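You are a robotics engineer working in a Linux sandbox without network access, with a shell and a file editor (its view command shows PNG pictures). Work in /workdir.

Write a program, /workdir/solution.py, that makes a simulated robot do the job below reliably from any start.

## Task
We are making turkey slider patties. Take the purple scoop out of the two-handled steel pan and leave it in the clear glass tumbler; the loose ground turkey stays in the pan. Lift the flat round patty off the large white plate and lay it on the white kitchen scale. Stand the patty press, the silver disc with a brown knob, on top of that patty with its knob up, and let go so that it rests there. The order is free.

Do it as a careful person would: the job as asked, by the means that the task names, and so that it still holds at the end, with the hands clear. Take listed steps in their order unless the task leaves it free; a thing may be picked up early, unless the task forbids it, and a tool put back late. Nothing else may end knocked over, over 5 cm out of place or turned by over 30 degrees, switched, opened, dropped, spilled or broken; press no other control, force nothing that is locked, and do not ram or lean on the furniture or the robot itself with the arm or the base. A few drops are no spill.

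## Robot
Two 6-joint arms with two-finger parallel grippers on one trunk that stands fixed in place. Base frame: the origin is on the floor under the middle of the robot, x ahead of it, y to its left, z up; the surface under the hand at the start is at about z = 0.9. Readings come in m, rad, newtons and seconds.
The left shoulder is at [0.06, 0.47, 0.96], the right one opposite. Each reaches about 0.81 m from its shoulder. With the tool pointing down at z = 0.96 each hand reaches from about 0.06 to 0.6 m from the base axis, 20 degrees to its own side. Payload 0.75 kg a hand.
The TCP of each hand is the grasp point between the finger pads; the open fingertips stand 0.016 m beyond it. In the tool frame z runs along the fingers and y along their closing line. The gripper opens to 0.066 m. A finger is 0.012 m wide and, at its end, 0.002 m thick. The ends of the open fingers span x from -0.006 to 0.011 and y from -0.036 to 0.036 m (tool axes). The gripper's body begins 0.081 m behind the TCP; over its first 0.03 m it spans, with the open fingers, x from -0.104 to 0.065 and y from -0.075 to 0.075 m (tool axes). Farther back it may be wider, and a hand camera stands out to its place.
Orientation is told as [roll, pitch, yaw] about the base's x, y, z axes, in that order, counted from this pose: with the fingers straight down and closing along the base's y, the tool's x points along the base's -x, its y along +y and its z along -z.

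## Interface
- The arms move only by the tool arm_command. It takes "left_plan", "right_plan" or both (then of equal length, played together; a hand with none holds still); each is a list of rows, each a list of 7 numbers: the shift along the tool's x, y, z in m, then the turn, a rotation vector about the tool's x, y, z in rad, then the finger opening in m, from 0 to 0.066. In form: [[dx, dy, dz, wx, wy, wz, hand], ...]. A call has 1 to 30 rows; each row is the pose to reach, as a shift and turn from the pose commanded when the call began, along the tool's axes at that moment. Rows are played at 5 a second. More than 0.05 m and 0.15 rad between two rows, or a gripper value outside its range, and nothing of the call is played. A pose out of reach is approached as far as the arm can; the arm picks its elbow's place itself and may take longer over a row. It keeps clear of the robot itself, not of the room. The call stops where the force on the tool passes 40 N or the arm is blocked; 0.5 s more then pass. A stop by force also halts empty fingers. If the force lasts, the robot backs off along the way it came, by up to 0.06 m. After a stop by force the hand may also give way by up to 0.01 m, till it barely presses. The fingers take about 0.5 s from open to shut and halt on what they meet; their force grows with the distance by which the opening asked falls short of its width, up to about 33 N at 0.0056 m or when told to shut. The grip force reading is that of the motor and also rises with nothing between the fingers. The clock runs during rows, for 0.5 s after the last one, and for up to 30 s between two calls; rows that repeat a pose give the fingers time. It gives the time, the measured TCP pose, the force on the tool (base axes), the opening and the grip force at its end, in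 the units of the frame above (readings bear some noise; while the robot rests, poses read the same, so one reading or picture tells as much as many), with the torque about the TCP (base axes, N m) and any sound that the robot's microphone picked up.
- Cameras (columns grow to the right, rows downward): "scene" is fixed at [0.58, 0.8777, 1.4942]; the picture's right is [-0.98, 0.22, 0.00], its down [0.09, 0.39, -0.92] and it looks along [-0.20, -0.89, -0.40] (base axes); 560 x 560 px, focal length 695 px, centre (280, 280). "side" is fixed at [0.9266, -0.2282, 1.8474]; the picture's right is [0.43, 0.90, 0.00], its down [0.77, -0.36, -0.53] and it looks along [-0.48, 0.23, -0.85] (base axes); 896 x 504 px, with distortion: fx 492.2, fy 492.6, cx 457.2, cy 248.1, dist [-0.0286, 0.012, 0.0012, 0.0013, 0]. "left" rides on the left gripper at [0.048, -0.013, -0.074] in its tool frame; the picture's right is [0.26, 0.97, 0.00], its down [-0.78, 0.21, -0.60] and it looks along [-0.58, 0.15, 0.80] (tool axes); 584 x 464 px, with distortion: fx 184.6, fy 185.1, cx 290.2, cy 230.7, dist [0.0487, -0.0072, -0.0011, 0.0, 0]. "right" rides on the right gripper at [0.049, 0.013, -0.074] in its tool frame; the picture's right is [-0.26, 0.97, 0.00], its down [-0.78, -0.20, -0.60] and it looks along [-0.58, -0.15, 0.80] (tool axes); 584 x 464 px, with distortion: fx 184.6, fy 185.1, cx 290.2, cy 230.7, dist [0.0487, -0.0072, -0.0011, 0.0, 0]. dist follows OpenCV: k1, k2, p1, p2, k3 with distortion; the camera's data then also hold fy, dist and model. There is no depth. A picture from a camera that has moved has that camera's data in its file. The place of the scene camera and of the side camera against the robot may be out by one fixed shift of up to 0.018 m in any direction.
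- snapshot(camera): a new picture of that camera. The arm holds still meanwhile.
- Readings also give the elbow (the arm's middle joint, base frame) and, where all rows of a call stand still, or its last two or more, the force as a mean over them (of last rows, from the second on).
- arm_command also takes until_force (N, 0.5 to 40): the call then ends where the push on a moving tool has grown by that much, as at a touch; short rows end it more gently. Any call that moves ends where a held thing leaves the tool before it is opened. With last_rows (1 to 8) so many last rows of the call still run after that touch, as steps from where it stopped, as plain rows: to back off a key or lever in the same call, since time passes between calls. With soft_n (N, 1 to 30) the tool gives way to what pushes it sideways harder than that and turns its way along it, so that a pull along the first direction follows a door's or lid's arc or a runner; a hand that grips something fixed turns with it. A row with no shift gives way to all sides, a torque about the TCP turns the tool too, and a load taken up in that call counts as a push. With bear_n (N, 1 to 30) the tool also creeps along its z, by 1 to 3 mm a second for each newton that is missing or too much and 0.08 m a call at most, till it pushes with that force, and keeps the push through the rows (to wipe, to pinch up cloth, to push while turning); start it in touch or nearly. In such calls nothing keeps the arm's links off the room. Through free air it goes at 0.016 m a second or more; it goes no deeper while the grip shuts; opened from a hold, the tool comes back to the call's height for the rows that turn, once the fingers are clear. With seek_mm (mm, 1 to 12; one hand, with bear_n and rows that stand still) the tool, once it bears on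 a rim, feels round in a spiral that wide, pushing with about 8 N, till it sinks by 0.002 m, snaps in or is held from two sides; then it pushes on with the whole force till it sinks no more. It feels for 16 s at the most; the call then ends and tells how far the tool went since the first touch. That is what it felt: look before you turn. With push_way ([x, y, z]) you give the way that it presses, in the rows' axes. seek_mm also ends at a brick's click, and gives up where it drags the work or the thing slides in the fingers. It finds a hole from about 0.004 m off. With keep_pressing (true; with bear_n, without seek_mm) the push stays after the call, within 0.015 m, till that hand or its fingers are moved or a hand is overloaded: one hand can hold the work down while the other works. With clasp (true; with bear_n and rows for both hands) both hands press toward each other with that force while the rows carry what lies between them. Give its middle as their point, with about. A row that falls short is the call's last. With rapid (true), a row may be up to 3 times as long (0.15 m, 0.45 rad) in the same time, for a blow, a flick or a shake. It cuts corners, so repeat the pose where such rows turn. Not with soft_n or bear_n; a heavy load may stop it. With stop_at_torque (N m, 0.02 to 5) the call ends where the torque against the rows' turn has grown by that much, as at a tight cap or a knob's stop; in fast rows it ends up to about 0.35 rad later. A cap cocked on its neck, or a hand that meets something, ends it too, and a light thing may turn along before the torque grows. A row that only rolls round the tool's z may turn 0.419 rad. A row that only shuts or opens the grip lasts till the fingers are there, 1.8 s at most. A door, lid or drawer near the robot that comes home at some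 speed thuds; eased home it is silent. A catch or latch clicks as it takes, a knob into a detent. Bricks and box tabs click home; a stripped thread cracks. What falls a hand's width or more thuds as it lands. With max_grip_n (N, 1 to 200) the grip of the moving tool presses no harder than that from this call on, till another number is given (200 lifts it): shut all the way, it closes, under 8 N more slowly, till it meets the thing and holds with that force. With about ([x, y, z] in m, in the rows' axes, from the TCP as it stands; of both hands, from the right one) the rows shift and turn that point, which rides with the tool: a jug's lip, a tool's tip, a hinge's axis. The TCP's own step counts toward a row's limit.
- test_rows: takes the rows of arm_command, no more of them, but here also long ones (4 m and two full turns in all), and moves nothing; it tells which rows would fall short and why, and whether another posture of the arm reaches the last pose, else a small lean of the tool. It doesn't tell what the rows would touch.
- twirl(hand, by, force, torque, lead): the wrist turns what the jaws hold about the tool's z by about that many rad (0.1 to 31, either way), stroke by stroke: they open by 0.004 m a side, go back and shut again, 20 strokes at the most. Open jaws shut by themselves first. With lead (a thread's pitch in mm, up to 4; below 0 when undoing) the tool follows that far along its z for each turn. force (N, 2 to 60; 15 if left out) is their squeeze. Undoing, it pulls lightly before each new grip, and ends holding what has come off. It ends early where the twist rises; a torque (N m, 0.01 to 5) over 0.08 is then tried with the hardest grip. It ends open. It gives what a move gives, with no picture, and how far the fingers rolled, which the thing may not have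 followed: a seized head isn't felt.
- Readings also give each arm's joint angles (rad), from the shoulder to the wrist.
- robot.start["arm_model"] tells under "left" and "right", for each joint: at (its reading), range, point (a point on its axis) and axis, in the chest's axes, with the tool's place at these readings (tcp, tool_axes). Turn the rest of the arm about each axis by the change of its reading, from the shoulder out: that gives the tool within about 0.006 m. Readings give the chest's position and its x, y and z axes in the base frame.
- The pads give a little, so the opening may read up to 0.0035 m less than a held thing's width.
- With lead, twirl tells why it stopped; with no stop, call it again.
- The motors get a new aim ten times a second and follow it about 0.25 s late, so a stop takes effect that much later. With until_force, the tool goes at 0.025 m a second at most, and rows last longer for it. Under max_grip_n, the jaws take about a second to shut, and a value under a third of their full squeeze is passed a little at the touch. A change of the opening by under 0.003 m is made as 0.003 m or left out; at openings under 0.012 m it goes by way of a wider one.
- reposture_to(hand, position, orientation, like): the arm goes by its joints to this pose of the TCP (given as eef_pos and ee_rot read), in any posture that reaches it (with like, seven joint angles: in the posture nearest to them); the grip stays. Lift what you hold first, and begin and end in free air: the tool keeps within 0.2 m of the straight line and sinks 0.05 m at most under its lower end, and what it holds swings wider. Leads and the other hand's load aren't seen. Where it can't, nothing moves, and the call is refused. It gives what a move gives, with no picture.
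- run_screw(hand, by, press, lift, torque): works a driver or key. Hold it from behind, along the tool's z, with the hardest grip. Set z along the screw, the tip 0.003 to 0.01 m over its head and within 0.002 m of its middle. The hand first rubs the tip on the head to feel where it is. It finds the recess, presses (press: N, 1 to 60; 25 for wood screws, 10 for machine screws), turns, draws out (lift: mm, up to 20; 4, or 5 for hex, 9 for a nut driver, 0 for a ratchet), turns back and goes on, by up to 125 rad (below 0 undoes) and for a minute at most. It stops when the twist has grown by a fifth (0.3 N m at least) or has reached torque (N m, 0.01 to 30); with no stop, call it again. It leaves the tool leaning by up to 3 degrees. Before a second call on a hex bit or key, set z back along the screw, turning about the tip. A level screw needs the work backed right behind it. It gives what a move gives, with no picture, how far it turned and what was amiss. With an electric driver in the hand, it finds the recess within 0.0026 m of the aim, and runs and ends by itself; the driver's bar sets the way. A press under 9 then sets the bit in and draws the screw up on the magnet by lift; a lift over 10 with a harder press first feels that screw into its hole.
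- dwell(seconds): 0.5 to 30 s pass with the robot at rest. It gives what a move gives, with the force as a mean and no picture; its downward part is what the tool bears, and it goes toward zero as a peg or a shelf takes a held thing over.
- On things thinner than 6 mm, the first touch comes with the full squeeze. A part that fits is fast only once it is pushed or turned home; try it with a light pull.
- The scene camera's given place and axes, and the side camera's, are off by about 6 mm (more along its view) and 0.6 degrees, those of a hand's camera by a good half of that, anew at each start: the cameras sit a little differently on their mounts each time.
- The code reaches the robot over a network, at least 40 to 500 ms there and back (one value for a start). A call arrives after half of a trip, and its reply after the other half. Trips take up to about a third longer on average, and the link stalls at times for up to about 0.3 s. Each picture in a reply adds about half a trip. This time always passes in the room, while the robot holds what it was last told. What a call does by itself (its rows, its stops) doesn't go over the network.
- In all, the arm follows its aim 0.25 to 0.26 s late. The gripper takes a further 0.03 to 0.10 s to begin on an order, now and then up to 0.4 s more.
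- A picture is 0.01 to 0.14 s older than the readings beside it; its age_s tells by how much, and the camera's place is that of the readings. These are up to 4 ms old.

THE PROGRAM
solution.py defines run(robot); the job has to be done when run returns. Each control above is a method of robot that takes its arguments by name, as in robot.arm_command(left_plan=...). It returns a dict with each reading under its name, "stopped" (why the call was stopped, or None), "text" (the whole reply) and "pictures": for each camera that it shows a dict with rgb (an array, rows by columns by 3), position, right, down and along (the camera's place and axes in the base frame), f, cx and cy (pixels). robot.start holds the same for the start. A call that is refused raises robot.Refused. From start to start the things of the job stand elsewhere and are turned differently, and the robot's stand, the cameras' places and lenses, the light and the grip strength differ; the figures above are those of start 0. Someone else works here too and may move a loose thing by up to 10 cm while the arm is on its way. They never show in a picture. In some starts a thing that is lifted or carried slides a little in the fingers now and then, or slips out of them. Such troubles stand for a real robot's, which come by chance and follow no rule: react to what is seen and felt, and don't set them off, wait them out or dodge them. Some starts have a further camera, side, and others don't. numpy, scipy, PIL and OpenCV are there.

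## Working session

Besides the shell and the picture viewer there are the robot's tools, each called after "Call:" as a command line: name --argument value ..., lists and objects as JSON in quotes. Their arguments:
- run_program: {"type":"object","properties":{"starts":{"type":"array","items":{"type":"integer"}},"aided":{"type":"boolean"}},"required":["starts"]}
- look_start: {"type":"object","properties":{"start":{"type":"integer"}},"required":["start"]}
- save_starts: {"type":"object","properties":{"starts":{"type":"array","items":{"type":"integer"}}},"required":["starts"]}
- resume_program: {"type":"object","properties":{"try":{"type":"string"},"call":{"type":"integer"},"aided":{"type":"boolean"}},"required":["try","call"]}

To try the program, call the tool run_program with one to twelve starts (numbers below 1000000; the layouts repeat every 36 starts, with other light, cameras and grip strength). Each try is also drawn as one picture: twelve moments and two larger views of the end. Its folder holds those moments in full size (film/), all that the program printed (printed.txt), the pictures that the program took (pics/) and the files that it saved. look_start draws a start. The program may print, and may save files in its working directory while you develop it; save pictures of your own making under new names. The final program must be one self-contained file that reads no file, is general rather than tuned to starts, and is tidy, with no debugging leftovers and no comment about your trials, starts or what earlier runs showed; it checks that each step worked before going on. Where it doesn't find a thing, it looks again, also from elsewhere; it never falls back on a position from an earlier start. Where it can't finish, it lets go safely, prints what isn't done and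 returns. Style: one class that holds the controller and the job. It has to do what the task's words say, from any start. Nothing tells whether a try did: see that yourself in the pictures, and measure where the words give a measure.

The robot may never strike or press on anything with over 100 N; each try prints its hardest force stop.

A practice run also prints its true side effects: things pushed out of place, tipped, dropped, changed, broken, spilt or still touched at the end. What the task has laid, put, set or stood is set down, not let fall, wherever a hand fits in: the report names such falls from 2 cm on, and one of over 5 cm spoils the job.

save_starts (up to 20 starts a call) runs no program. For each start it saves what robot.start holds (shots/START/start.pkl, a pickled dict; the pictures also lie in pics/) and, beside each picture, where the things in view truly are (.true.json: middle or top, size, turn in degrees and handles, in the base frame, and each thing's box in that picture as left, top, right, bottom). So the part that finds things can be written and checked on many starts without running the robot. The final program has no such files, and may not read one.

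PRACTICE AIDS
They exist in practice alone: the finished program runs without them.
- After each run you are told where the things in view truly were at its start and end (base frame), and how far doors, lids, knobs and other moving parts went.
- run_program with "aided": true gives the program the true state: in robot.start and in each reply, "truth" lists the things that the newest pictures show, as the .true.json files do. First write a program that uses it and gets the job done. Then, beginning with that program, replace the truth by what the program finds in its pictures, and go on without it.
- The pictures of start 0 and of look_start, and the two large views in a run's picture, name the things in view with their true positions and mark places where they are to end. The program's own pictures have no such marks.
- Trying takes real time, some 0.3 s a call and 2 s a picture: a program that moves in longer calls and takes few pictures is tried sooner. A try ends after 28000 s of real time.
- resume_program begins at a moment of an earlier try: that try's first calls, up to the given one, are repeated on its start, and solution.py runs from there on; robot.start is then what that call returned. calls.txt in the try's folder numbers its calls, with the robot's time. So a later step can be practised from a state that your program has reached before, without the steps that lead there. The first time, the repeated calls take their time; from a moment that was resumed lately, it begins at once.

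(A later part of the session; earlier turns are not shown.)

```bash
cd /workdir; cat src/a_geometry.py src/b_vision.py
```

```text
"""Turkey sliders: patty onto the scale, press onto the patty, scoop into the tumbler."""
from itertools import chain, cycle, islice, product
from types import SimpleNamespace

import cv2
import numpy as np
from scipy.ndimage import map_coordinates
from scipy.optimize import least_squares
from scipy.signal import fftconvolve
from scipy.spatial.distance import cdist
from scipy.spatial.transform import Rotation

UP = np.array([0.0, 0.0, 1.0])

# The arms (m, rad).
HANDS = ("left", "right")
SIGN = {"left": -1.0, "right": 1.0}
OTHER = {"left": "right", "right": "left"}
SHOULDER = {"left": np.array([0.06, 0.47, 0.96]), "right": np.array([0.06, -0.47, 0.96])}
UPPER_ARM, ELBOW_BEND, FOREARM, HAND_LENGTH = 0.30594, 0.1974, 0.3, 0.1997
# The elbow stays well bent: in a stretched arm the joints' friction reads as a force and stops the move.
JOINT_LOW = np.array([-2.9, -1.7, 0.64, -2.9, 0.25, -2.95])
JOINT_HIGH = np.array([2.9, 1.15, 2.95, 2.9, 2.1, 2.95])
TOOL_DOWN = np.diag([-1.0, 1.0, -1.0])
TOOL_ON_WRIST = np.array([[0.0, 0.0, 1.0], [0.0, 1.0, 0.0], [-1.0, 0.0, 0.0]])
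OPEN = 0.066
FINGERTIP = 0.016
# Corners of one finger in tool axes, with y counted outward from its pad.
FINGER = np.array([[0.010, 0, 0.016], [-0.002, 0, 0.016], [0.010, 0.003, 0.016], [-0.002, 0.003, 0.016],
                   [0.024, 0.005, -0.05], [0.024, 0.034, -0.05], [-0.02, 0.005, -0.062],
                   [-0.02, 0.034, -0.062], [0.019, 0.006, -0.085], [-0.02, 0.006, -0.085],
                   [0.019, 0.034, -0.085]])
# Spheres (x, y, z, radius) around one finger and around the rest of a hand; the last one is the wrist.
FINGER_BALLS = np.array([[0.004, 0.002, 0.011, 0.006], [0.004, 0.004, 0.0, 0.008], [0.004, 0.008, -0.015, 0.011],
                         [0.003, 0.012, -0.032, 0.016], [0.002, 0.018, -0.055, 0.022]])
HAND_BALLS = np.array([[0, 0.052, -0.1, 0.03], [0, -0.052, -0.1, 0.03], [0, 0, -0.11, 0.035], [0.048, 0, -0.095, 0.028],
                       [-0.04, 0, -0.12, 0.025], [-0.08, 0, -0.11, 0.033], [0, 0, -0.155, 0.04], [0, 0, -0.2, 0.042]])
PAD = np.array([0.003, 0.0, 0.003])
TRUNK = np.array([[0, 0, height, 0.04] for height in np.arange(0.9, 1.6, 0.05)])

# How far each joint rests from its aim after moving up and after moving down, and how much that may vary.
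TRAIL = np.array([[-0.0035, 0.003, 0.0, -0.004, -0.005, -0.004], [0.0035, 0.038, 0.016, 0.004, 0.005, 0.004]])
TRAIL_SLACK = np.array([0.006, 0.04, 0.03, 0.012, 0.02, 0.008])

# The calibration: its parts, each with a first guess and that guess's spread.
FIXED = ("scene", "side")
ARM_ERRORS = [0.02, 0.012, 0.012, 0.05, 0.035, 0.035] + [0.003] * 3 + [0.005] * 3
CAMERA_ERRORS = [0.014] * 3 + [0.012] * 3
PARTS = {"left": (0.0, ARM_ERRORS), "right": (0.0, ARM_ERRORS), "scene": (0.0, CAMERA_ERRORS),
         "side": (0.0, CAMERA_ERRORS), "table": (0.9, [0.004]), "bloom": (0.0, [0.3]),
         "plate": (0.0, [0.06, 0.06, 0.001]), "scale": (0.0, [0.06, 0.06, 0.3]),
         "play": (0.0, [0.002, 0.002, 0.002, 0.004, 0.004, 0.004])}
FIRST_STATE = np.concatenate([np.full(len(spread), guess) for guess, spread in PARTS.values()])
FIRST_SPREAD = np.concatenate([spread for _, spread in PARTS.values()])
SLOTS = {name: slice(end - len(PARTS[name][1]), end)
         for name, end in zip(PARTS, np.cumsum([len(spread) for _, spread in PARTS.values()]))}
EDGE_NOISE = 0.7

# The things (m); heights count from the table.
PLATE_RADIUS, PLATE_RIM, PLATE_WELL = 0.127, 0.0215, 0.006
SCALE_HALF, SCALE_CORNER, SCALE_TOP = (0.085, 0.11), 0.016, 0.018
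PATTY_HEIGHT, PATTY_MIDDLE, PATTY_SQUEEZE, PATTY_AHEAD = 0.018, 0.01, 0.64, 0.004
WEIGHING_PAN = np.array([0.0, 0.018, SCALE_TOP])
KNOB_MIDDLE = 0.057
TUMBLER_BORE, TUMBLER_FLOOR, TUMBLER_RIM = (0.032, 0.0375), 0.013, 0.092
PAN_RADIUS, PAN_RIM = 0.155, 0.122
SCOOP_LENGTH, SCOOP_OPENING = 0.164, 0.05
GRIP_WIDTHS = {"press": (0.028, 0.045), "scoop": (0.003, 0.032)}
# Level circles that show as edges (radius, height, weight), and the score from which a thing counts as seen.
RINGS = {"tumbler": [(0.039, 0.092, 0.65), (0.0345, 0.005, 0.35)], "press": [(0.0495, 0.004, 0.65), (0.019, 0.066, 0.35)],
         "pan": [(PAN_RADIUS, PAN_RIM - 0.003, 1.0)]}
SEEN = {"tumbler": 0.23, "press": 0.45, "pan": 0.25}
# Upright tubes to keep out of: x, y, inner radius, outer radius and top. The pan's hollow is for fingers to reach into.
TUBES = {"tumbler": [(0, 0, 0, 0.041, TUMBLER_RIM)], "press": [(0, 0, 0, 0.05, 0.008), (0, 0, 0, 0.02, 0.075)],
         "patty": [(0, 0, 0, 0.04, 0.025)], "plate": [(0, 0, 0, PLATE_RADIUS, PLATE_RIM)],
         "scale": [(0, 0, 0, 0.125, SCALE_TOP + 0.003)], "button": [(0.055, -0.086, 0, 0.012, 0.05)],
         "pan": [(0, 0, 0.146, PAN_RADIUS + 0.002, PAN_RIM), (0, 0, 0.135, 0.15, 0.1), (0, 0, 0.12, 0.14, 0.075),
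                 (0, 0, 0, 0.13, 0.05), (PAN_RADIUS, 0, 0, 0.048, PAN_RIM), (-PAN_RADIUS, 0, 0, 0.048, PAN_RIM)],
         "hollow": [(0, 0, 0, PAN_RADIUS, PAN_RIM)]}
REACHED_INTO = ("scoop", "hollow", "fingertips", "plate", "scale", "arm")
PART_OF = {"button": "scale", "hollow": "pan"}
# Sides to look from: swing about the vertical, tilt and spin of the hand.
SURVEY = [(0, 0.3, 0), (0.9, 0.55, 0.6), (-0.9, 0.55, -0.6), (0, 0.1, 1.5), (0, 0.75, 0), (0, 0.3, -1.5), (0, 0.5, 2.7)]
SIDES = [(0.7, 0.6, 0), (-0.7, 0.6, 0), (0, 0.2, 0)]
# Ways round for a level load, best first: how far aside, how far up, and at which parts of the straight way.
LEVEL_DETOURS = sorted(product(np.arange(-0.15, 0.16, 0.025), (0.0, 0.015, 0.03, 0.045, 0.07, 0.1, 0.12, 0.14),
                               ((0.5,), (0.0,), (1.0,), (0.25, 0.75), (0.0, 1.0))), key=lambda way: abs(way[0]) + 3 * way[1])
# Other ways round: the arm is raised at the shoulder by so much at the start and at the goal.
RAISES = sorted(product((0.0, 0.04, 0.08, 0.14, 0.22, 0.35, 0.5), repeat=2), key=lambda pair: max(pair) + sum(pair))[1:]
# How far the fingers may stand askew to the scoop's handle and be canted about it, best first.
ASKEW = sorted(product((0.0, 0.25, -0.25, 0.5, -0.5), (0.0, 0.2, -0.2, 0.4, -0.4)), key=lambda pair: np.abs(pair).sum())
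NEAREST = 0.3
TRIES = 6


def turn(vector):
    """Rotation matrix of a rotation vector."""
    return cv2.Rodrigues(np.asarray(vector, float))[0]


def turn_vector(matrix):
    return Rotation.from_matrix(matrix).as_rotvec()


def unit(vector):
    vector = np.asarray(vector, float)
    return vector / np.maximum(np.linalg.norm(vector, axis=-1, keepdims=True), 1e-12)


def frame(position=(0, 0, 0), axes=None):
    pose = np.eye(4)
    pose[:3, 3] = position
    if axes is not None:
        pose[:3, :3] = axes
    return pose


def twist(six):
    """Pose of a shift followed by a rotation vector."""
    return frame(six[:3], turn(six[3:]))


def inverse(pose):
    return frame(-pose[:3, :3].T @ pose[:3, 3], pose[:3, :3].T)


def apply(pose, points):
    return np.asarray(points, float) @ pose[:3, :3].T + pose[:3, 3]


def shifted(pose, shift):
    return frame(pose[:3, 3] + shift, pose[:3, :3])


def moved(pose, balls):
    return np.c_[apply(pose, balls[:, :3]), balls[:, 3]]


def apart(first, second):
    """Least gap between two sets of spheres."""
    return (cdist(first[:, :3], second[:, :3]) - first[:, 3:] - second[:, 3]).min()


def between(first, second, part):
    swing = turn_vector(first[:3, :3].T @ second[:3, :3])
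    return frame(first[:3, 3] + part * (second[:3, 3] - first[:3, 3]), first[:3, :3] @ turn(part * swing))


def distance(first, second):
    """Shift and angle between two poses."""
    return (np.linalg.norm(second[:3, 3] - first[:3, 3]),
            np.linalg.norm(turn_vector(first[:3, :3].T @ second[:3, :3])))


def straight(start, goal, step):
    """Poses at even steps along a straight line, without its start."""
    shift, angle = distance(start, goal)
    count = int(max(shift, angle / 5) / step) + 1
    return [between(start, goal, (i + 1) / count) for i in range(count)]


def flat(angle):
    return np.stack([np.cos(angle), np.sin(angle), np.zeros_like(angle, float)], -1)


def bearing(hand, point):
    return np.arctan2(point[1] - SHOULDER[hand][1], point[0] - SHOULDER[hand][0])


def tool_axes(heading, tilt=0.0, spin=0.0):
    """Fingers down, leaned by tilt toward heading, then spun about their own line."""
    return turn([0, 0, heading]) @ turn([0, -tilt, 0]) @ TOOL_DOWN @ turn([0, 0, spin])


def forward(hand, q):
    """Tool pose at six joint angles."""
    sign = SIGN[hand]
    axes = turn([0, 0, sign * q[0]])
    point = SHOULDER[hand] + UPPER_ARM * (axes @ [np.sin(q[1] + ELBOW_BEND), 0, np.cos(q[1] + ELBOW_BEND)])
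    axes = axes @ turn([0, q[1] + q[2] - np.pi / 2, 0])
    point = point + FOREARM * axes[:, 0]
    axes = axes @ turn([sign * q[3], 0, 0]) @ turn([0, q[4], 0]) @ turn([sign * q[5], 0, 0])
    return frame(point + HAND_LENGTH * axes[:, 0], axes @ TOOL_ON_WRIST)


def backward(hand, poses):
    """Joint angles for tool poses, elbow up and wrist bent forward; out of reach, the arm is left straight."""
    x, y, z = np.moveaxis(poses[..., :3, 3] - HAND_LENGTH * poses[..., :3, 2] - SHOULDER[hand], -1, 0)
    heading, out = np.arctan2(y, x), np.hypot(x, y)
    elbow = np.arccos(np.clip((out ** 2 + z ** 2 - UPPER_ARM ** 2 - FOREARM ** 2) / (2 * UPPER_ARM * FOREARM), -1, 1))
    upper = np.arctan2(out, z) - np.arctan2(FOREARM * np.sin(elbow), UPPER_ARM + FOREARM * np.cos(elbow))
    along, above = np.sin(upper + elbow)[..., None], np.cos(upper + elbow)[..., None]
    forearm = np.stack([along * flat(heading) + above * UP, flat(heading + np.pi / 2), along * UP - above * flat(heading)], -2)
    rest, sign = forearm @ poses[..., :3, :3] @ TOOL_ON_WRIST.T, SIGN[hand]
    return np.stack([sign * heading, upper - ELBOW_BEND, elbow + ELBOW_BEND,
                     sign * np.arctan2(rest[..., 1, 0], -rest[..., 2, 0]), np.arccos(np.clip(rest[..., 0, 0], -1, 1)),
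                     sign * np.arctan2(rest[..., 0, 1], rest[..., 0, 2])], -1)


def hand_balls(gap):
    finger = FINGER_BALLS + [0, gap / 2, 0, 0]
    return np.r_[finger, finger * [1, -1, 1, 1], HAND_BALLS]


def arm_balls(hand, q, gap):
    """Spheres around the fingers, the hand and the forearm."""
    balls = moved(forward(hand, q), hand_balls(gap))
    rise = q[1] + ELBOW_BEND
    elbow = SHOULDER[hand] + UPPER_ARM * (np.sin(rise) * flat(SIGN[hand] * q[0]) + np.cos(rise) * UP)
    return np.r_[balls, np.linspace(balls[-1], np.r_[elbow, 0.05], 7)[1:]]


def scoop_balls():
    """The scoop and its bowl as spheres: z runs from the handle's end to the bowl, which opens toward x."""
    handle = [[-0.001, side * min(0.0085 - 0.02 * along, 0.6 * along), along, 0.0047]
              for along in np.linspace(0.0047, 0.112, 25) for side in (-1, 0, 1)]
    bowl = [[0.0055 - 1.15 * size, *(np.sqrt(1 - size / 0.0125) * flat(angle)[:2] * (0.025, 0.028) + (0, SCOOP_LENGTH - 0.027)), size]
            for size, count in ((0.003, 28), (0.007, 14), (0.0115, 6)) for angle in np.arange(count) * 2 * np.pi / count]
    return np.array(handle + bowl), np.array(bowl)


SCOOP, BOWL = scoop_balls()
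HANDLE_END = np.array([[-0.001, 0.0, along] for along in (0.001, 0.004, 0.008, 0.014)])
LOADS = {"scoop": SCOOP, "patty": np.array([[*(0.025 * flat(angle)), 0.01] for angle in np.arange(8) * np.pi / 4]),
         "press": np.array([[*(0.045 * flat(angle) + 0.005 * UP), 0.005] for angle in np.arange(24) * np.pi / 12])}


def scoop_grasps(depths, skew=0.0, cant=0.0):
    """Tool poses in the scoop's axes: so far down the handle, on its edges or faces, leaning along it."""
    grasps = [frame([0, 0, depth], turn([skew, 0, 0]) @ turn([0, 0, roll + cant]) @ turn([0, lean, 0])) @ frame(-PAD)
              for depth, roll, lean in product(depths, np.arange(4) * np.pi / 2, np.arange(-2.5, 2.51, 0.125))]
    return np.array([grasp for grasp in grasps if apart(moved(grasp, HAND_BALLS), SCOOP) > 0.005])


def drawn_out(scoop):
    """The scoop's pose after a first pull up and along its handle."""
    return shifted(scoop, 0.015 * UP + 0.04 * scoop[2, 2] * scoop[:3, 2])


def scoop_entries():
    """Ways into the tumbler: the scoop's pose over the rim and on the floor, and how near it then is to the glass."""
    entries, plays = [], []
    for lean, roll in product((0.2, 0.35, 0.48, 0.6), np.arange(8) * np.pi / 4):
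        balls = moved(frame(axes=tool_axes(0, lean, roll)), SCOOP)
        middle = balls[-len(BOWL):, :3].mean(0)
        lift = TUMBLER_FLOOR - (balls[:, 2] - balls[:, 3]).min()
        inside = balls[balls[:, 2] + lift < TUMBLER_RIM + 0.003] - [*middle[:2], -lift, 0]
        bore = np.interp(inside[:, 2], (TUMBLER_FLOOR, TUMBLER_RIM), TUMBLER_BORE) - inside[:, 3]
        play, ahead = max(((bore - np.hypot(inside[:, 0] + ahead, inside[:, 1])).min(), ahead) for ahead in np.arange(0, 0.012, 0.001))
        low = frame([ahead - middle[0], -middle[1], lift], tool_axes(0, lean, roll))
        bowl = apply(low, BOWL[:, :3].mean(0))
        for heading, flatter in product(np.arange(24) * np.pi / 12, (0.0, 0.35)):
            high = frame((TUMBLER_RIM + 0.045) * UP, turn([0, -flatter, 0])) @ shifted(low, -bowl)
            entries.append(frame(axes=turn([0, 0, heading])) @ np.array([high, low]))
            plays.append(play - 0.003 * flatter)
    return np.array(entries), np.array(plays)


ENTRIES, ENTRY_PLAY = scoop_entries()


def pixels(view, local):
    """Pixels of points given in a camera's axes; NaN behind the camera."""
    depth = np.where(local[..., 2] > 0.002, local[..., 2], np.nan)
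    x, y = local[..., 0] / depth, local[..., 1] / depth
    k1, k2, p1, p2, k3 = view.dist
    r = np.minimum(x * x + y * y, 4.5)
    gain = 1 + r * (k1 + r * (k2 + r * k3))
    return np.stack([view.K[0, 0] * (x * gain + 2 * p1 * x * y + p2 * (r + 2 * x * x)) + view.K[0, 2],
                     view.K[1, 1] * (y * gain + p1 * (r + 2 * y * y) + 2 * p2 * x * y) + view.K[1, 2]], -1)


def project(view, points, eye=None):
    eye = view.eye if eye is None else eye
    return pixels(view, (np.asarray(points, float) - eye[:3, 3]) @ eye[:3, :3])


def rays(view, uv):
    """Unit lines of sight through pixels, in base axes."""
    uv = np.asarray(uv, float)
    plain = cv2.undistortPointsIter(uv.reshape(-1, 1, 2), view.K, view.dist, None, None,
                                    (cv2.TERM_CRITERIA_COUNT, 20, 0)).reshape(uv.shape)
    return unit(np.concatenate([plain, np.ones(uv.shape[:-1] + (1,))], -1)) @ view.eye[:3, :3].T


def on_level(view, uv, height):
    """Where the lines of sight through pixels meet a level plane."""
    lines = rays(view, uv)
    return view.eye[:3, 3] + lines * ((height - view.eye[2, 3]) / np.minimum(lines[..., 2:], -1e-3))


def sample(image, uv):
    """Image values at pixels; NaN outside the picture."""
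    uv = np.nan_to_num(uv, nan=-9.0)
    return map_coordinates(image, [uv[..., 1], uv[..., 0]], order=1, cval=np.nan)


def circle(radius, height, count):
    """Points of a level circle and their outward normals."""
    normals = flat(np.linspace(0, 2 * np.pi, count, endpoint=False))
    return radius * normals + height * UP, normals


def rounded_rectangle(half, corner, height, count):
    along = np.linspace(-1, 1, count)
    points, normals = [], []
    for side in (-1, 1):
        points += [np.c_[np.full(count, side * half[0]), along * (half[1] - corner), np.full(count, height)],
                   np.c_[along * (half[0] - corner), np.full(count, side * half[1]), np.full(count, height)]]
        normals += [np.tile([side, 0.0, 0.0], (count, 1)), np.tile([0.0, side, 0.0], (count, 1))]
    return np.concatenate(points), np.concatenate(normals)


OUTLINES = {"plate": circle(PLATE_RADIUS, PLATE_RIM, 72),
            "scale": rounded_rectangle(SCALE_HALF, SCALE_CORNER, SCALE_TOP - 0.0015, 18)}


def picture_normals(to_pixels, points, normals):
    """Pixels of a level outline and its unit outward normals in the picture."""
    uv = to_pixels(points)
    along = unit(to_pixels(points + 1e-4 * np.cross(UP, normals)) - uv)
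    across = np.stack([along[..., 1], -along[..., 0]], -1)
    outward = to_pixels(points + 1e-4 * normals) - uv
    return uv, across * np.sign((across * outward).sum(-1, keepdims=True))


def bright_edges(image, uv, normals, reach):
    """Along each normal, the sharpest step from bright to dark within reach: its pixel and whether it is one."""
    steps = np.arange(-np.max(reach) - 3, np.max(reach) + 3.01, 0.5)
    values = sample(image, uv[:, None] + steps[None, :, None] * normals[:, None])
    inside, outside, steps = values[:, :-12], values[:, 12:], steps[6:-6]
    valid = (np.abs(steps) <= np.reshape(reach, (-1, 1))) & (outside < 0.6 * inside) & (inside > 0.12)
    slope = np.where(valid, np.nan_to_num(values[:, 5:-7] - values[:, 7:-5]), 0)
    best = slope.argmax(1)
    weight = np.maximum(slope - 0.5 * slope.max(1, keepdims=True), 0) * (np.abs(steps - steps[best][:, None]) <= 2)
    offset = (weight * steps).sum(1) / np.maximum(weight.sum(1), 1e-9)
    return uv + offset[:, None] * normals, slope.max(1) > 0.02


def new_view(name, picture):
    """A picture with its lens, its given place and how white each pixel is."""
    left, _, right = np.linalg.svd(np.array([picture["right"], picture["down"], picture["along"]]).T)
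    given = frame(picture["position"], left @ right)
    rgb = cv2.GaussianBlur(np.asarray(picture["rgb"], np.float32) / 255, (0, 0), 0.7)
    lens = np.array([[picture["f"], 0, picture["cx"]], [0, picture.get("fy", picture["f"]), picture["cy"]], [0, 0, 1]])
    return SimpleNamespace(name=name, rgb=rgb, K=lens, dist=np.array(picture.get("dist", np.zeros(5)), float),
                           given=given, eye=given, white=rgb[..., 1:].mean(2) ** 1.6,
                           shade=np.log(rgb.mean(2) + 0.04), hidden=np.zeros(rgb.shape[:2], bool))


def cover(view, points, grow=0):
    """Mask of the convex hull of points."""
    mask = np.zeros(view.hidden.shape, np.uint8)
    uv = project(view, points)
    uv = uv[np.isfinite(uv[:, 0])]
    if len(uv) > 2:
        hull = cv2.convexHull(np.clip(uv, -3000, 3000).round().astype(np.int32))
        cv2.fillConvexPoly(mask, hull, 1)
        if grow:
            cv2.polylines(mask, [hull], True, 1, 2 * grow)
    return mask > 0


def level_grid(middle, half, cell, height):
    xs, ys = (m + cell * np.arange(-round(h / cell), round(h / cell) + 1) for m, h in zip(middle[:2], half))
    return np.stack(np.broadcast_arrays(xs[:, None], ys[None, :], height), -1)


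def spot_white(view, name, table, avoid=None):
    """Best match of the plate or the scale in a picture: its score and its x, y and turn (the display toward -y)."""
    cell = 0.005
    grid = level_grid((0.45, -0.15), (0.4, 0.75), cell, table + 0.02)
    white = np.nan_to_num(np.clip(sample(np.where(view.hidden, np.nan, view.white), project(view, grid)) / 0.45, 0, 1) - 0.5)
    patch = level_grid((0, 0), (0.175, 0.175), cell, 0.0)
    best = (-1.0, None)
    for angle in [0.0] if name == "plate" else np.arange(-np.pi / 2, np.pi / 2, np.pi / 24):
        if name == "plate":
            out = np.linalg.norm(patch, axis=-1) - PLATE_RADIUS
        else:
            out = (np.abs((patch @ turn([0, 0, angle]))[..., :2]) - SCALE_HALF).max(-1)
        inner, outer = (out < -0.004) & (out > -0.06), (out > 0.006) & (out < 0.03)
        score = cv2.filter2D(white, -1, inner / inner.sum() - outer / outer.sum(), borderType=cv2.BORDER_CONSTANT)
        if avoid is not None:
            score[np.linalg.norm(grid[..., :2] - avoid, axis=-1) < 0.17] = -1
        at = np.unravel_index(score.argmax(), score.shape)
        if score[at] > best[0]:
            best = (score[at], np.r_[grid[at][:2], angle])
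    if name == "scale" and best[1] is not None:
        ends = [frame([*best[1][:2], table], turn([0, 0, best[1][2] + flip])) for flip in (0, np.pi)]
        strip = level_grid((0, -0.085), (0.065, 0.012), 0.002, SCALE_TOP)
        marks = [np.std(sample(view.white, project(view, apply(end, strip)))) for end in ends]
        best[1][2] += np.pi * (marks[1] > marks[0])
    return best


def trace_white(view, points, normals, reach):
    """Follow a white outline in a picture: which points were found, where, across what, and their share."""
    shift = np.zeros(6)
    for width in np.maximum(reach * np.array([1, 0.6, 0.3, 0.15, 0.1]), 2.5):
        uv, across = picture_normals(lambda p: project(view, p, view.eye @ twist(shift)), points, normals)
        seen = np.flatnonzero(np.isfinite(sample(view.white, uv)))
        if len(seen) < 20:
            return None
        edges, found = bright_edges(view.white, uv[seen], across[seen], width)
        index, edges, across = seen[found], edges[found], across[seen][found]

        def misses(six):
            off = np.nan_to_num(((project(view, points[index], view.eye @ twist(six)) - edges) * across).sum(1))
            return np.r_[off, six[:3] / (0.0005 * reach), six[3:] / (0.001 * reach)]

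        fit = least_squares(misses, shift, loss="cauchy", f_scale=max(width / 6, 0.5), x_scale=0.01, max_nfev=12)
        shift = fit.x
    good = np.abs(fit.fun[:-6]) < 1.0
    return SimpleNamespace(index=index[good], edges=edges[good], across=across[good], share=good.sum() / len(seen))


def meat_coloured(view, points):
    """Whether a picture shows a pale orange at some points: plate and scale are whiter, wood is darker or deeper."""
    uv = project(view, points)
    red, blue = (np.median(sample(view.rgb[..., channel], uv)) for channel in (0, 2))
    return red > 0.4 and 0.2 * red < blue < 0.6 * red


def patty_outline(view, guess, reach=0.07):
    """Outline of the meat-coloured patch nearest to a point, on that point's level; None if there is none."""
    cell = 0.0007
    grid = level_grid(guess, (reach, reach), cell, guess[2])
    meat = sample(np.where(view.hidden, np.nan, view.rgb[..., 0] - view.rgb[..., 2]), project(view, grid))
    if np.isfinite(meat).mean() < 0.2:
        return None
    around = np.nanpercentile(meat, 30)
    peak = np.percentile(np.nan_to_num(cv2.blur(np.nan_to_num(meat), (int(0.03 / cell),) * 2)), 99.9)
    if peak - around < 0.15:
        return None
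    disc = cv2.getStructuringElement(cv2.MORPH_ELLIPSE, (int(0.006 / cell) | 1,) * 2)
    mask = cv2.morphologyEx((np.nan_to_num(meat) > (peak + around) / 2).astype(np.uint8), cv2.MORPH_OPEN, disc)
    outlines = [grid[c[:, 0, 1], c[:, 0, 0]] for c in cv2.findContours(mask, cv2.RETR_EXTERNAL, cv2.CHAIN_APPROX_NONE)[0]
                if 0.0018 < cv2.contourArea(c) * cell ** 2 < 0.006]
    whole = [outline for outline in outlines if np.abs(outline - guess).max() < reach - 2 * cell
             and meat_coloured(view, (2 * outline + centroid(outline)) / 3)]
    return min(whole, key=lambda outline: np.linalg.norm(outline.mean(0) - guess), default=None)


def centroid(outline):
    moments = cv2.moments(1000 * outline[:, :2].astype(np.float32))
    return np.r_[np.array([moments["m10"], moments["m01"]]) / moments["m00"] / 1000, outline[0, 2]]


def ring_score(view, name, base, middle, half, cell):
    """For each place of a level grid, how well a picture's edges follow the circles of a thing standing there."""
    total = 0.0
    for radius, height, weight in RINGS[name]:
        margin = int(radius / cell) + 5
        grid = level_grid(middle, cell * (np.round(np.divide(half, cell)) + margin), cell, base + height)
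        along_x, along_y = np.gradient(sample(view.shade, project(view, grid)))
        seen, slope = np.isfinite(along_x + along_y), np.nan_to_num(along_x + 1j * along_y)
        energy = cv2.GaussianBlur(np.abs(slope) ** 2, (0, 0), 1.0)
        field = slope ** 2 / (energy + 1e-9 + (2 * np.median(energy[seen]) if seen.sum() > 200 else np.inf))
        steps = cell * np.arange(-margin, margin + 1)
        offset = steps[:, None] + 1j * steps
        ring = np.exp(-0.5 * ((np.abs(offset) - radius) / cell) ** 2)
        kernel = ring / ring.sum() * np.exp(-2j * np.angle(offset))
        total = total + weight * fftconvolve(field, kernel, "valid").real
    return total, grid[margin:-margin, margin:-margin] * [1, 1, 0] + base * UP


def spot_rings(views, name, base, middle, half):
    """Where a round thing stands, by the three pictures that show it best: the score and the pose."""
    cells = (0.004, 0.002) if name == "pan" else (0.002, 0.001)
    for cell, reach in zip(cells, (half, (0.012, 0.012))):
        scores, grids = zip(*[ring_score(view, name, base, middle, reach, cell) for view in views])
        score = np.sort(scores, 0)[-3:].mean(0)
        middle = grids[0][np.unravel_index(score.argmax(), score.shape)]
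    return score.max(), frame(middle)


def spot_handles(views, pan):
    """The pan's pose with x toward one of its two handles, which show as thin bright loops."""
    outward = flat(np.linspace(-1.1, 1.1, 13))
    loops = np.arange(-0.012, 0.013, 0.002)[:, None, None] * [1, 0, 0] + [PAN_RADIUS, 0, PAN_RIM - 0.005]

    def score(pose):
        total = 0.0
        for view, end in product(views, ([1, 1, 1], [-1, -1, 1])):
            inside, wire, outside = (sample(view.shade, project(view, apply(pose, (loops + radius * outward) * end)))
                                     for radius in (0.039, 0.045, 0.051))
            total += np.nan_to_num(wire - np.maximum(inside, outside)).clip(0, 0.3).mean(1).max() ** 2
        return total

    return max((pan @ twist([0, 0, 0, 0, 0, angle]) for angle in np.arange(0, np.pi, 0.05)), key=score)


def purple_mask(view):
    """The purple patches of a picture, without the faint ones that steel mirrors."""
    red, green, blue = np.moveaxis(view.rgb, 2, 0)
    purple = np.minimum(blue - green, 3 * (red - green) + 0.03) / (blue + green + 0.12)
    count, labels = cv2.connectedComponents((purple > 0.03).astype(np.uint8))
    strong = np.bincount(labels[purple > 0.1], (blue - green)[purple > 0.1], count)
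    return (strong >= max(1.0, 0.3 * strong.max()))[labels]


def scoop_sights(views, holder=None):
    """Lines of sight along the scoop's outline, in base axes or in those of the hand that holds it; None without any."""
    origins, lines, blur, maps = [], [], [], []
    for view in views:
        mask, into = purple_mask(view), inverse(view.tools[holder]) if holder else np.eye(4)
        outlines = cv2.findContours(mask.astype(np.uint8), cv2.RETR_EXTERNAL, cv2.CHAIN_APPROX_NONE)[0]
        uv = np.concatenate([np.zeros((0, 1, 2), int), *outlines])[:, 0]
        uv = uv[((uv > 0) & (uv[:, ::-1] < np.subtract(mask.shape, 1))).all(1) & ~view.hidden[uv[:, 1], uv[:, 0]]]
        if len(uv) > 10:
            uv = uv[::len(uv) // 60 + 1]
            origins.append(np.tile(apply(into, view.eye[:3, 3]), (len(uv), 1)))
            lines.append(rays(view, uv) @ into[:3, :3].T)
            blur += [1 / view.K[0, 0]] * len(uv)
            maps.append((view, cv2.distanceTransform((~mask & ~view.hidden).astype(np.uint8), cv2.DIST_L2, 5)))
    return SimpleNamespace(origins=np.concatenate(origins), lines=np.concatenate(lines), blur=np.array(blur),
                           count=len(maps), maps=[] if holder else maps) if maps else None


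def scoop_misses(sights, pose, slack):
    """How far each line of sight passes from the scoop, and how far the handle's free end lies from anything purple.

    A line that cuts deep into the scoop counts no more, since other things may hide parts of it."""
    origins, lines = apply(inverse(pose), sights.origins), sights.lines @ pose[:3, :3]
    along = lines @ SCOOP[:, :3].T - (lines * origins).sum(1, keepdims=True)
    gap = (np.sqrt(np.abs(cdist(origins, SCOOP[:, :3], "sqeuclidean") - along ** 2)) - SCOOP[:, 3]).min(1)
    misses = [gap / np.hypot(slack, sights.blur * np.linalg.norm(origins - SCOOP[:, :3].mean(0), axis=1))]
    for view, to_purple in sights.maps:
        pixel = np.linalg.norm(view.eye[:3, 3] - pose[:3, 3]) / view.K[0, 0]
        misses.append(np.nan_to_num(sample(to_purple, project(view, apply(pose, HANDLE_END)))) * pixel / np.hypot(slack, pixel))
    miss = np.concatenate(misses)
    return np.where(miss > 0, 3 * np.sqrt(np.log1p((miss / 3) ** 2)), 2.5 * np.tanh(miss / 2.5))


def fit_scoop(sights, guesses, shift, angle, rolls=(0.0, np.pi)):
    """The scoop's pose near one of some guesses, or turned over if that fits clearly better; None if none fits."""
    spread = np.r_[np.ones(3) * shift, np.ones(3) * angle] / 2
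    fits = []
    for guess, roll in product(guesses, rolls):
        guess, six = guess @ twist([0, 0, 0, 0, 0, roll]), np.zeros(6)
        for slack in (0.008, 0.003, 0.001):
            fit = least_squares(lambda s: np.r_[scoop_misses(sights, guess @ twist(s), slack), s / spread], six,
                                x_scale=np.repeat([0.01, 0.1], 3), max_nfev=15, ftol=1e-3)
            six = fit.x
        if np.mean(fit.fun[:-6] < 1.5) > 0.7:
            fits.append((fit.cost * (1.1 if roll else 1.0), guess @ twist(six)))
    return min(fits, key=lambda fit: fit[0], default=(0, None))[1]


def spot_scoop(sights, table):
    """A scoop at rest, its bowl low and most likely facing up, from several pictures; None if none fits."""
    across = np.eye(3) - sights.lines[:, :, None] * sights.lines[:, None]
    weight = np.ones(len(across))
    for _ in range(8):
        middle = np.linalg.solve(np.einsum("n,nij->ij", weight, across), np.einsum("n,nij,nj->i", weight, across, sights.origins))
        weight = 1 / (0.03 ** 2 + (np.einsum("nij,nj->ni", across, middle - sights.origins) ** 2).sum(1))
    guesses = []
    for heading, tilt, along in product(np.arange(16) * np.pi / 8, np.arange(0.3, 1.6, 0.3), np.arange(0.02, 0.13, 0.025)):
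        guess = frame(middle, tool_axes(heading, tilt, np.pi)) @ frame([0, 0, -along])
        if -0.01 < apply(guess, BOWL[:, :3].mean(0))[2] - table < 0.075:
            guesses.append(guess)
    guesses.sort(key=lambda guess: (scoop_misses(sights, guess, 0.008) ** 2).sum())
    return fit_scoop(sights, guesses[:4], 0.05, (1.0, 1.0, 0.1))
```

```bash
cd /workdir; cat src/c_arms.py src/d_calibration.py src/e_planning.py
```

```text
class Job:
    """The controller of both arms, what it knows of the table, and the job."""

    def __init__(self, robot):
        self.robot = robot
        self.reading, self.joints = {}, {}
        self.note(robot.start)
        self.aim = dict(self.joints)
        self.opening = {hand: OPEN for hand in HANDS}
        self.trail = {hand: TRAIL.copy() for hand in HANDS}
        self.mount = {hand: inverse(self.reading[hand]) @ new_view(hand, robot.start["pictures"][hand]).given
                      for hand in HANDS}
        self.fixed = [name for name in FIXED if name in robot.start["pictures"]]
        self.state, self.spread = FIRST_STATE.copy(), np.diag(FIRST_SPREAD ** 2)
        self.landmarks, self.things, self.held = set(), {}, {}
        self.missed, self.unknown = [], 0.13

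    # Moving.

    def note(self, reply):
        self.reply = reply
        for hand in HANDS:
            axes = Rotation.from_euler("xyz", reply[hand + "_ee_rot"]).as_matrix() @ TOOL_DOWN
            self.reading[hand] = frame(reply[hand + "_eef_pos"], axes)
            read = np.array(reply[hand + "_joint angles"])[[0, 1, 3, 4, 5, 6]]
            finer = backward(hand, self.reading[hand])
            self.joints[hand] = finer if np.abs(finer - read).max() < 0.01 else read

    def offsets(self, hand):
        return self.state[SLOTS[hand]][:6]

    def posture(self, hand):
        return self.joints[hand] + self.offsets(hand)

    def pose(self, hand):
        return forward(hand, self.posture(hand))

    def gap(self, hand):
        return self.reply[hand + "_finger_gap"]

    def within_range(self, hand, q):
        return ((JOINT_LOW < q - self.offsets(hand)) & (q - self.offsets(hand) < JOINT_HIGH)).all()

    def solve(self, hand, pose):
        q = backward(hand, pose)
        return q if self.within_range(hand, q) else None

    def reset_aim(self, hand):
        """Make the robot's commanded pose known again by setting it outright."""
        self.aim[hand] = self.joints[hand]
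        q = np.clip(self.joints[hand] - self.trail[hand].mean(0), JOINT_LOW, JOINT_HIGH)
        pose = forward(hand, q)
        self.note(self.robot.reposture_to(
            hand=hand, position=pose[:3, 3].tolist(), like=np.insert(q, 2, 0.0).tolist(),
            orientation=Rotation.from_matrix(pose[:3, :3] @ TOOL_DOWN).as_euler("xyz").tolist()))
        self.aim[hand] = q

    def play(self, hand, aims, **options):
        """Send joint aims as rows, thirty to a call; False if the robot stopped short."""
        steps, pending = [self.aim[hand]], list(aims)
        while pending:
            shift, angle = distance(forward(hand, steps[-1]), forward(hand, pending[0]))
            if shift > 0.048 or angle > 0.145:
                pending.insert(0, (steps[-1] + pending[0]) / 2)
            else:
                steps.append(pending.pop(0))
        for first in range(1, len(steps), 30):
            origin = inverse(forward(hand, self.aim[hand]))
            moves = [origin @ forward(hand, aim) for aim in steps[first:first + 30]]
            rows = [[*move[:3, 3].tolist(), *turn_vector(move[:3, :3]).tolist(), self.opening[hand]] for move in moves]
            self.note(self.robot.arm_command(**{hand + "_plan": rows}, **options))
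            self.aim[hand] = steps[first:first + 30][-1]
            if self.reply["stopped"] or any("out of reach" in key for key in self.reply):
                self.reset_aim(hand)
                if hand in self.held:
                    self.check_hold(hand)
                return False
        return True

    def lead(self, hand, postures):
        """Aims that lead each joint through postures by as much as it trails, and the way each joint goes last."""
        at, aim, way, aims = self.joints[hand], self.aim[hand], np.zeros(6), []
        for wanted in np.subtract(postures, self.offsets(hand)):
            moving = np.abs(wanted - at) > 0.0008
            way = np.where(moving, np.sign(wanted - at), way)
            aim = np.where(moving, wanted - np.where(way > 0, *self.trail[hand]), aim)
            at = np.where(moving, wanted, at)
            aims.append(aim)
        return aims + [aim], way

    def follow(self, hand, postures, free=True):
        """Go through postures; a move that ends in free air tells how far the joints trail.

        Friction may read as a push and yielding meat as a lost load, so a stopped move is taken up again."""
        for _ in range(6):
            aims, way = self.lead(hand, postures)
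            if self.play(hand, aims):
                break
            postures = postures[np.abs(np.subtract(postures, self.posture(hand))).sum(1).argmin():]
        else:
            raise RuntimeError(f"the {hand} arm is held up")
        if free:
            seen = np.clip(self.joints[hand] - aims[-1], TRAIL - TRAIL_SLACK, TRAIL + TRAIL_SLACK)
            self.trail[hand] += 0.7 * np.array([way > 0, way < 0]) * (seen - self.trail[hand])

    def line(self, hand, start, goal, step=0.02):
        """Postures along a straight line of the tool; None if a part of it is out of reach."""
        postures = [self.solve(hand, pose) for pose in straight(start, goal, step)]
        return None if any(q is None for q in postures) else postures

    def glide(self, hand, goal, step=0.02, free=True):
        postures = self.line(hand, self.pose(hand), goal, step)
        if postures is None:
            raise RuntimeError(f"a straight move is out of the {hand} arm's reach")
        self.follow(hand, postures, free)

    def approach(self, hand, goal, tolerance=0.003):
        """Go straight to a goal. The joints stick on small moves, so a miss is mended by backing off and coming again."""
        start = self.pose(hand)
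        near = between(goal, start, min(0.02 / distance(start, goal)[0], 0.8))
        for _ in range(3):
            self.glide(hand, near, 0.008)
            self.glide(hand, goal, 0.005)
            if distance(self.pose(hand), goal)[0] < tolerance:
                return

    def swing(self, hand, first, second, step=0.03):
        """Postures along a straight line of the joints."""
        shift = distance(forward(hand, first), forward(hand, second))[0]
        count = int(max(shift / step, np.abs(second - first).max() / (3.5 * step))) + 1
        return [first + (second - first) * (i + 1) / count for i in range(count)]

    def grip(self, hand, opening, force=200):
        self.opening[hand] = opening
        if not any(self.play(hand, [self.aim[hand]] * 3, max_grip_n=force) for _ in range(3)):
            raise RuntimeError(f"the {hand} fingers are held up")

    # Looking. Every picture that shows the plate or the scale refines where the arms and cameras truly are.

    @property
    def table(self):
        return self.state[SLOTS["table"]][0]

    def landmark(self, name, state=None):
        state = self.state if state is None else state
        x, y, angle = state[SLOTS[name]]
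        return frame([x, y, state[SLOTS["table"]][0]], turn([0, 0, angle]))

    def camera(self, view, state):
        errors = state[SLOTS[view.name]]
        if view.name in FIXED:
            return view.given @ twist(errors)
        return forward(view.name, view.q + errors[:6] + state[SLOTS["play"]]) @ view.on_tool @ twist(errors[6:])

    def forget(self, name, guess):
        slot = SLOTS[name]
        self.spread[slot, :] = self.spread[:, slot] = 0
        self.state[slot], self.spread[slot, slot] = guess, np.diag(FIRST_SPREAD[slot] ** 2)

    def look(self, name):
        view = new_view(name, self.robot.snapshot(camera=name)["pictures"][name])
        return self.take_in(view)

    def take_in(self, view):
        self.forget("play", 0.0)
        if view.name in HANDS:
            view.q = self.joints[view.name]
            view.on_tool = inverse(forward(view.name, view.q)) @ view.given
        view.eye = self.camera(view, self.state)
        if view.name in HANDS:
            tool = view.eye @ inverse(self.mount[view.name] @ twist(self.state[SLOTS[view.name]][6:]))
            for side in (-1, 1):
                view.hidden |= cover(view, apply(tool, (FINGER + [0, self.gap(view.name) / 2, 0]) * [1, side, 1]), 8)
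        view.white[view.hidden] = view.shade[view.hidden] = np.nan
        view.tools = {hand: self.pose(hand) for hand in HANDS}
        view.found = [name for name in sorted(OUTLINES, key=self.doubt) if self.register(view, name)]
        return view

    def doubt(self, name):
        return np.sqrt(np.trace(self.spread[SLOTS[name], SLOTS[name]][:2, :2]))

    def slopes(self, function, state):
        value = function(state)
        return value, np.stack([function(state + step) - value for step in 1e-6 * np.eye(len(state))], -1) * 1e6

    def register(self, view, name):
        """Refine the calibration by one landmark's outline; take the landmark up anew if it has moved."""
        points, normals = OUTLINES[name]
        for fresh in (False, True) if name in self.landmarks else (True,):
            kept = self.state.copy(), self.spread.copy()
            if fresh:
                other = [self.landmark(n)[:2, 3] for n in OUTLINES if n != name and n in self.landmarks]
                score, guess = spot_white(view, name, self.table, *other)
                if score < 0.62 or name in self.landmarks and np.linalg.norm(guess[:2] - self.landmark(name)[:2, 3]) < 0.015:
                    return False
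                self.forget(name, guess)
            pose = self.landmark(name)
            middle, slope = self.slopes(lambda s: project(view, self.landmark(name, s)[:3, 3], self.camera(view, s)), self.state)
            if not np.isfinite(middle).all():
                return False
            reach = np.clip(3 * np.sqrt(np.trace(slope @ self.spread @ slope.T)), 5, 16 if fresh else 30)
            trace = trace_white(view, apply(pose, points), normals @ pose[:3, :3].T, reach)
            if trace is None and not fresh:
                return False
            if trace is not None and trace.share > (0.65 if fresh else 0.5) and self.update(view, name, trace):
                self.landmarks.add(name)
                return True
            self.state, self.spread = kept
        return False

    def update(self, view, name, trace):
        """One step of an iterated Kalman filter; refused if the outline is too far from where it was expected."""
        points = OUTLINES[name][0][trace.index]

        def misses(state):
            uv = project(view, apply(self.landmark(name, state), points), self.camera(view, state))
            return ((uv - trace.edges) * trace.across).sum(1) + state[SLOTS["bloom"]][0]

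        state = self.state
        for _ in range(3):
            miss, slope = self.slopes(misses, state)
            weight = np.linalg.inv(slope @ self.spread @ slope.T + np.eye(len(miss)) * EDGE_NOISE ** 2)
            surprise = slope @ (state - self.state) - miss
            gain = self.spread @ slope.T @ weight
            state = self.state + gain @ surprise
        if not surprise @ weight @ surprise < 30 + 0.3 * len(miss):
            return False
        self.state, self.spread = state, self.spread - gain @ slope @ self.spread
        self.spread = (self.spread + self.spread.T) / 2
        view.eye = self.camera(view, state)
        return True

    # Planning. Arms and what they carry are spheres, the things on the table upright tubes.

    def body(self, hand, q=None, opening=None, skip=()):
        q = self.posture(hand) if q is None else q
        balls = arm_balls(hand, q, self.gap(hand) if opening is None else opening)
        if hand in self.held and self.held[hand].name not in skip:
            return np.r_[balls, moved(forward(hand, q) @ self.held[hand].pose, LOADS[self.held[hand].name])]
        return balls

    def headroom(self, balls):
        """How far spheres are above the ground."""
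        return (balls[:, 2] - balls[:, 3] - self.ground(balls[:, :3], balls[:, 3])).min()

    def gaps(self, hand, postures, opening=None, skip=()):
        """Least clearance of an arm and its load, in some postures, from each obstacle in turn."""
        balls = np.concatenate([self.body(hand, q, opening, skip) for q in postures])
        gaps = [self.headroom(balls[balls[:, 3] > 0.01] if "fingertips" in skip else balls) - self.unknown, apart(balls, TRUNK)]
        if "arm" not in skip:
            gaps.append(apart(balls, self.body(OTHER[hand], skip=skip)))
        if "scoop" in self.things and "scoop" not in skip:
            gaps.append(apart(balls, moved(self.things["scoop"], SCOOP)))
        places = {**self.things, **{name: self.landmark(name) for name in self.landmarks}}
        for name, tubes in TUBES.items():
            if name not in skip and PART_OF.get(name, name) in places:
                x, y, z, size = moved(inverse(places[PART_OF.get(name, name)]), balls).T
                for at_x, at_y, inner, outer, top in tubes:
                    radius = np.hypot(x - at_x, y - at_y)
                    out, over = np.maximum(radius - outer, inner - radius if inner else -1), z - top
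                    gaps.append((np.where(np.minimum(out, over) > 0, np.hypot(out, over), np.maximum(out, over)) - size).min())
        return np.array(gaps)

    def room(self, hand, postures, opening=None, skip=()):
        return self.gaps(hand, postures, opening, skip).min()

    def ease(self, hand, postures):
        """How comfortable runs of postures are: 1 at best, less near the joints' limits, minus infinity beyond them."""
        read = postures - self.offsets(hand)
        spare = np.minimum(read - JOINT_LOW, JOINT_HIGH - read).min((-1, -2))
        smooth = (np.abs(np.diff(read, axis=-2)) < 1.2).all((-1, -2))
        return np.where(smooth & (spare > 0.03), np.minimum(spare / 0.25, 1) - 0.1 * np.abs(read[..., 3]).max(-1), -np.inf)

    def choose(self, hand, paths, merit=0.0, opening=None, skip=(), least=0.003):
        """The best of many short paths of the tool by comfort, merit and clearance: its score and its index."""
        postures = backward(hand, np.asarray(paths))
        scores = self.ease(hand, postures) + merit
        best = (-np.inf, None)
        for index in np.argsort(-scores)[:300]:
            if scores[index] + 1 <= best[0]:
                break
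            room = self.room(hand, postures[index], opening, skip)
            if room > least and scores[index] + min(room / 0.02, 1) > best[0]:
                best = (scores[index] + min(room / 0.02, 1), index)
        return best

    def route(self, hand, goal, margin, level=False):
        """Postures to a goal that keep clear of everything, or None; on a level route the tool goes in low straight lines."""
        start = self.posture(hand)
        first, last = forward(hand, start), forward(hand, goal)
        margins = np.minimum(margin, self.gaps(hand, [start, goal]) - 0.002)
        if level:
            side = unit(np.cross(UP, last[:3, 3] - first[:3, 3]))
            detours = (np.array([shifted(between(first, last, part), aside * side + rise * UP) for part in parts])
                       for aside, rise, parts in LEVEL_DETOURS)
            detours = (list(backward(hand, poses)) for poses in detours if poses[:, 0, 3].min() > min(NEAREST, first[0, 3]))
        else:
            detours = [[q - [0, rise, 0, 0, 0, 0] for q, rise in zip((start, goal), rises)] for rises in RAISES]
            offsets = np.random.default_rng(0).normal([0, -0.3, 0, 0, 0, 0], [0.3, 0.3, 0.4, 0.5, 0.4, 0.8], (60, 6))
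            detours += [[(start + goal) / 2 + offset] for offset in offsets * np.linspace(0.3, 1.3, 60)[:, None]]
        for stops in chain([[]], detours):
            if not all(self.within_range(hand, q) for q in stops):
                continue
            legs = [self.line(hand, forward(hand, a), forward(hand, b)) if level else self.swing(hand, a, b)
                    for a, b in zip([start, *stops], [*stops, goal])]
            if None not in legs and (self.gaps(hand, sum(legs, [])) > margins).all():
                return sum(legs, [])
        return None

    def rise(self, hand, margin=0.03):
        """Raise the arm at the shoulder until it and its load are clear."""
        postures = [self.posture(hand)]
        while len(postures) < 16 and self.room(hand, postures[-1:], skip=("arm",)) < margin:
            postures.append(postures[-1] - [0, 0.02, 0, 0, 0, 0])
        if len(postures) > 1:
            self.follow(hand, postures[1:])

    def travel(self, hand, pose, level=False):
        goal = self.solve(hand, pose)
        for margin in () if goal is None else (0.022, 0.01) if level else (0.03, 0.015):
            postures = self.route(hand, goal, margin, level)
            if postures:
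                return self.follow(hand, postures)
        raise RuntimeError(f"the {hand} arm has no clear way")

    def park(self, hand):
        self.travel(hand, frame([0.27, -0.55 * SIGN[hand], 1.2], tool_axes(-0.3 * SIGN[hand], 0.2)))

    def look_at(self, hand, target, away, swing=0.0, tilt=0.3, spin=0.0):
        """A picture of a point from about the given side, or from the nearest free place; None if there is none."""
        changes = sorted(product((0, 0.15, -0.15, 0.3, 0.45, 0.6, 0.8), (0, 0.3, -0.3, 0.6, -0.6), (0, 0.04, 0.08, 0.14, 0.22)),
                         key=lambda change: np.abs(change) @ (1, 1, 5))
        for lean, aside, farther in changes:
            axes = tool_axes(bearing(hand, target) + swing + aside, tilt + lean, spin)
            q = self.solve(hand, frame(target - axes @ ((away + farther) * unit([-0.1, 0, 1]) + self.mount[hand][:3, 3]), axes))
            postures = q is not None and self.room(hand, [q]) > 0.04 and self.route(hand, q, 0.03)
            if postures:
                self.follow(hand, postures)
                return self.look(hand)
        return None
```

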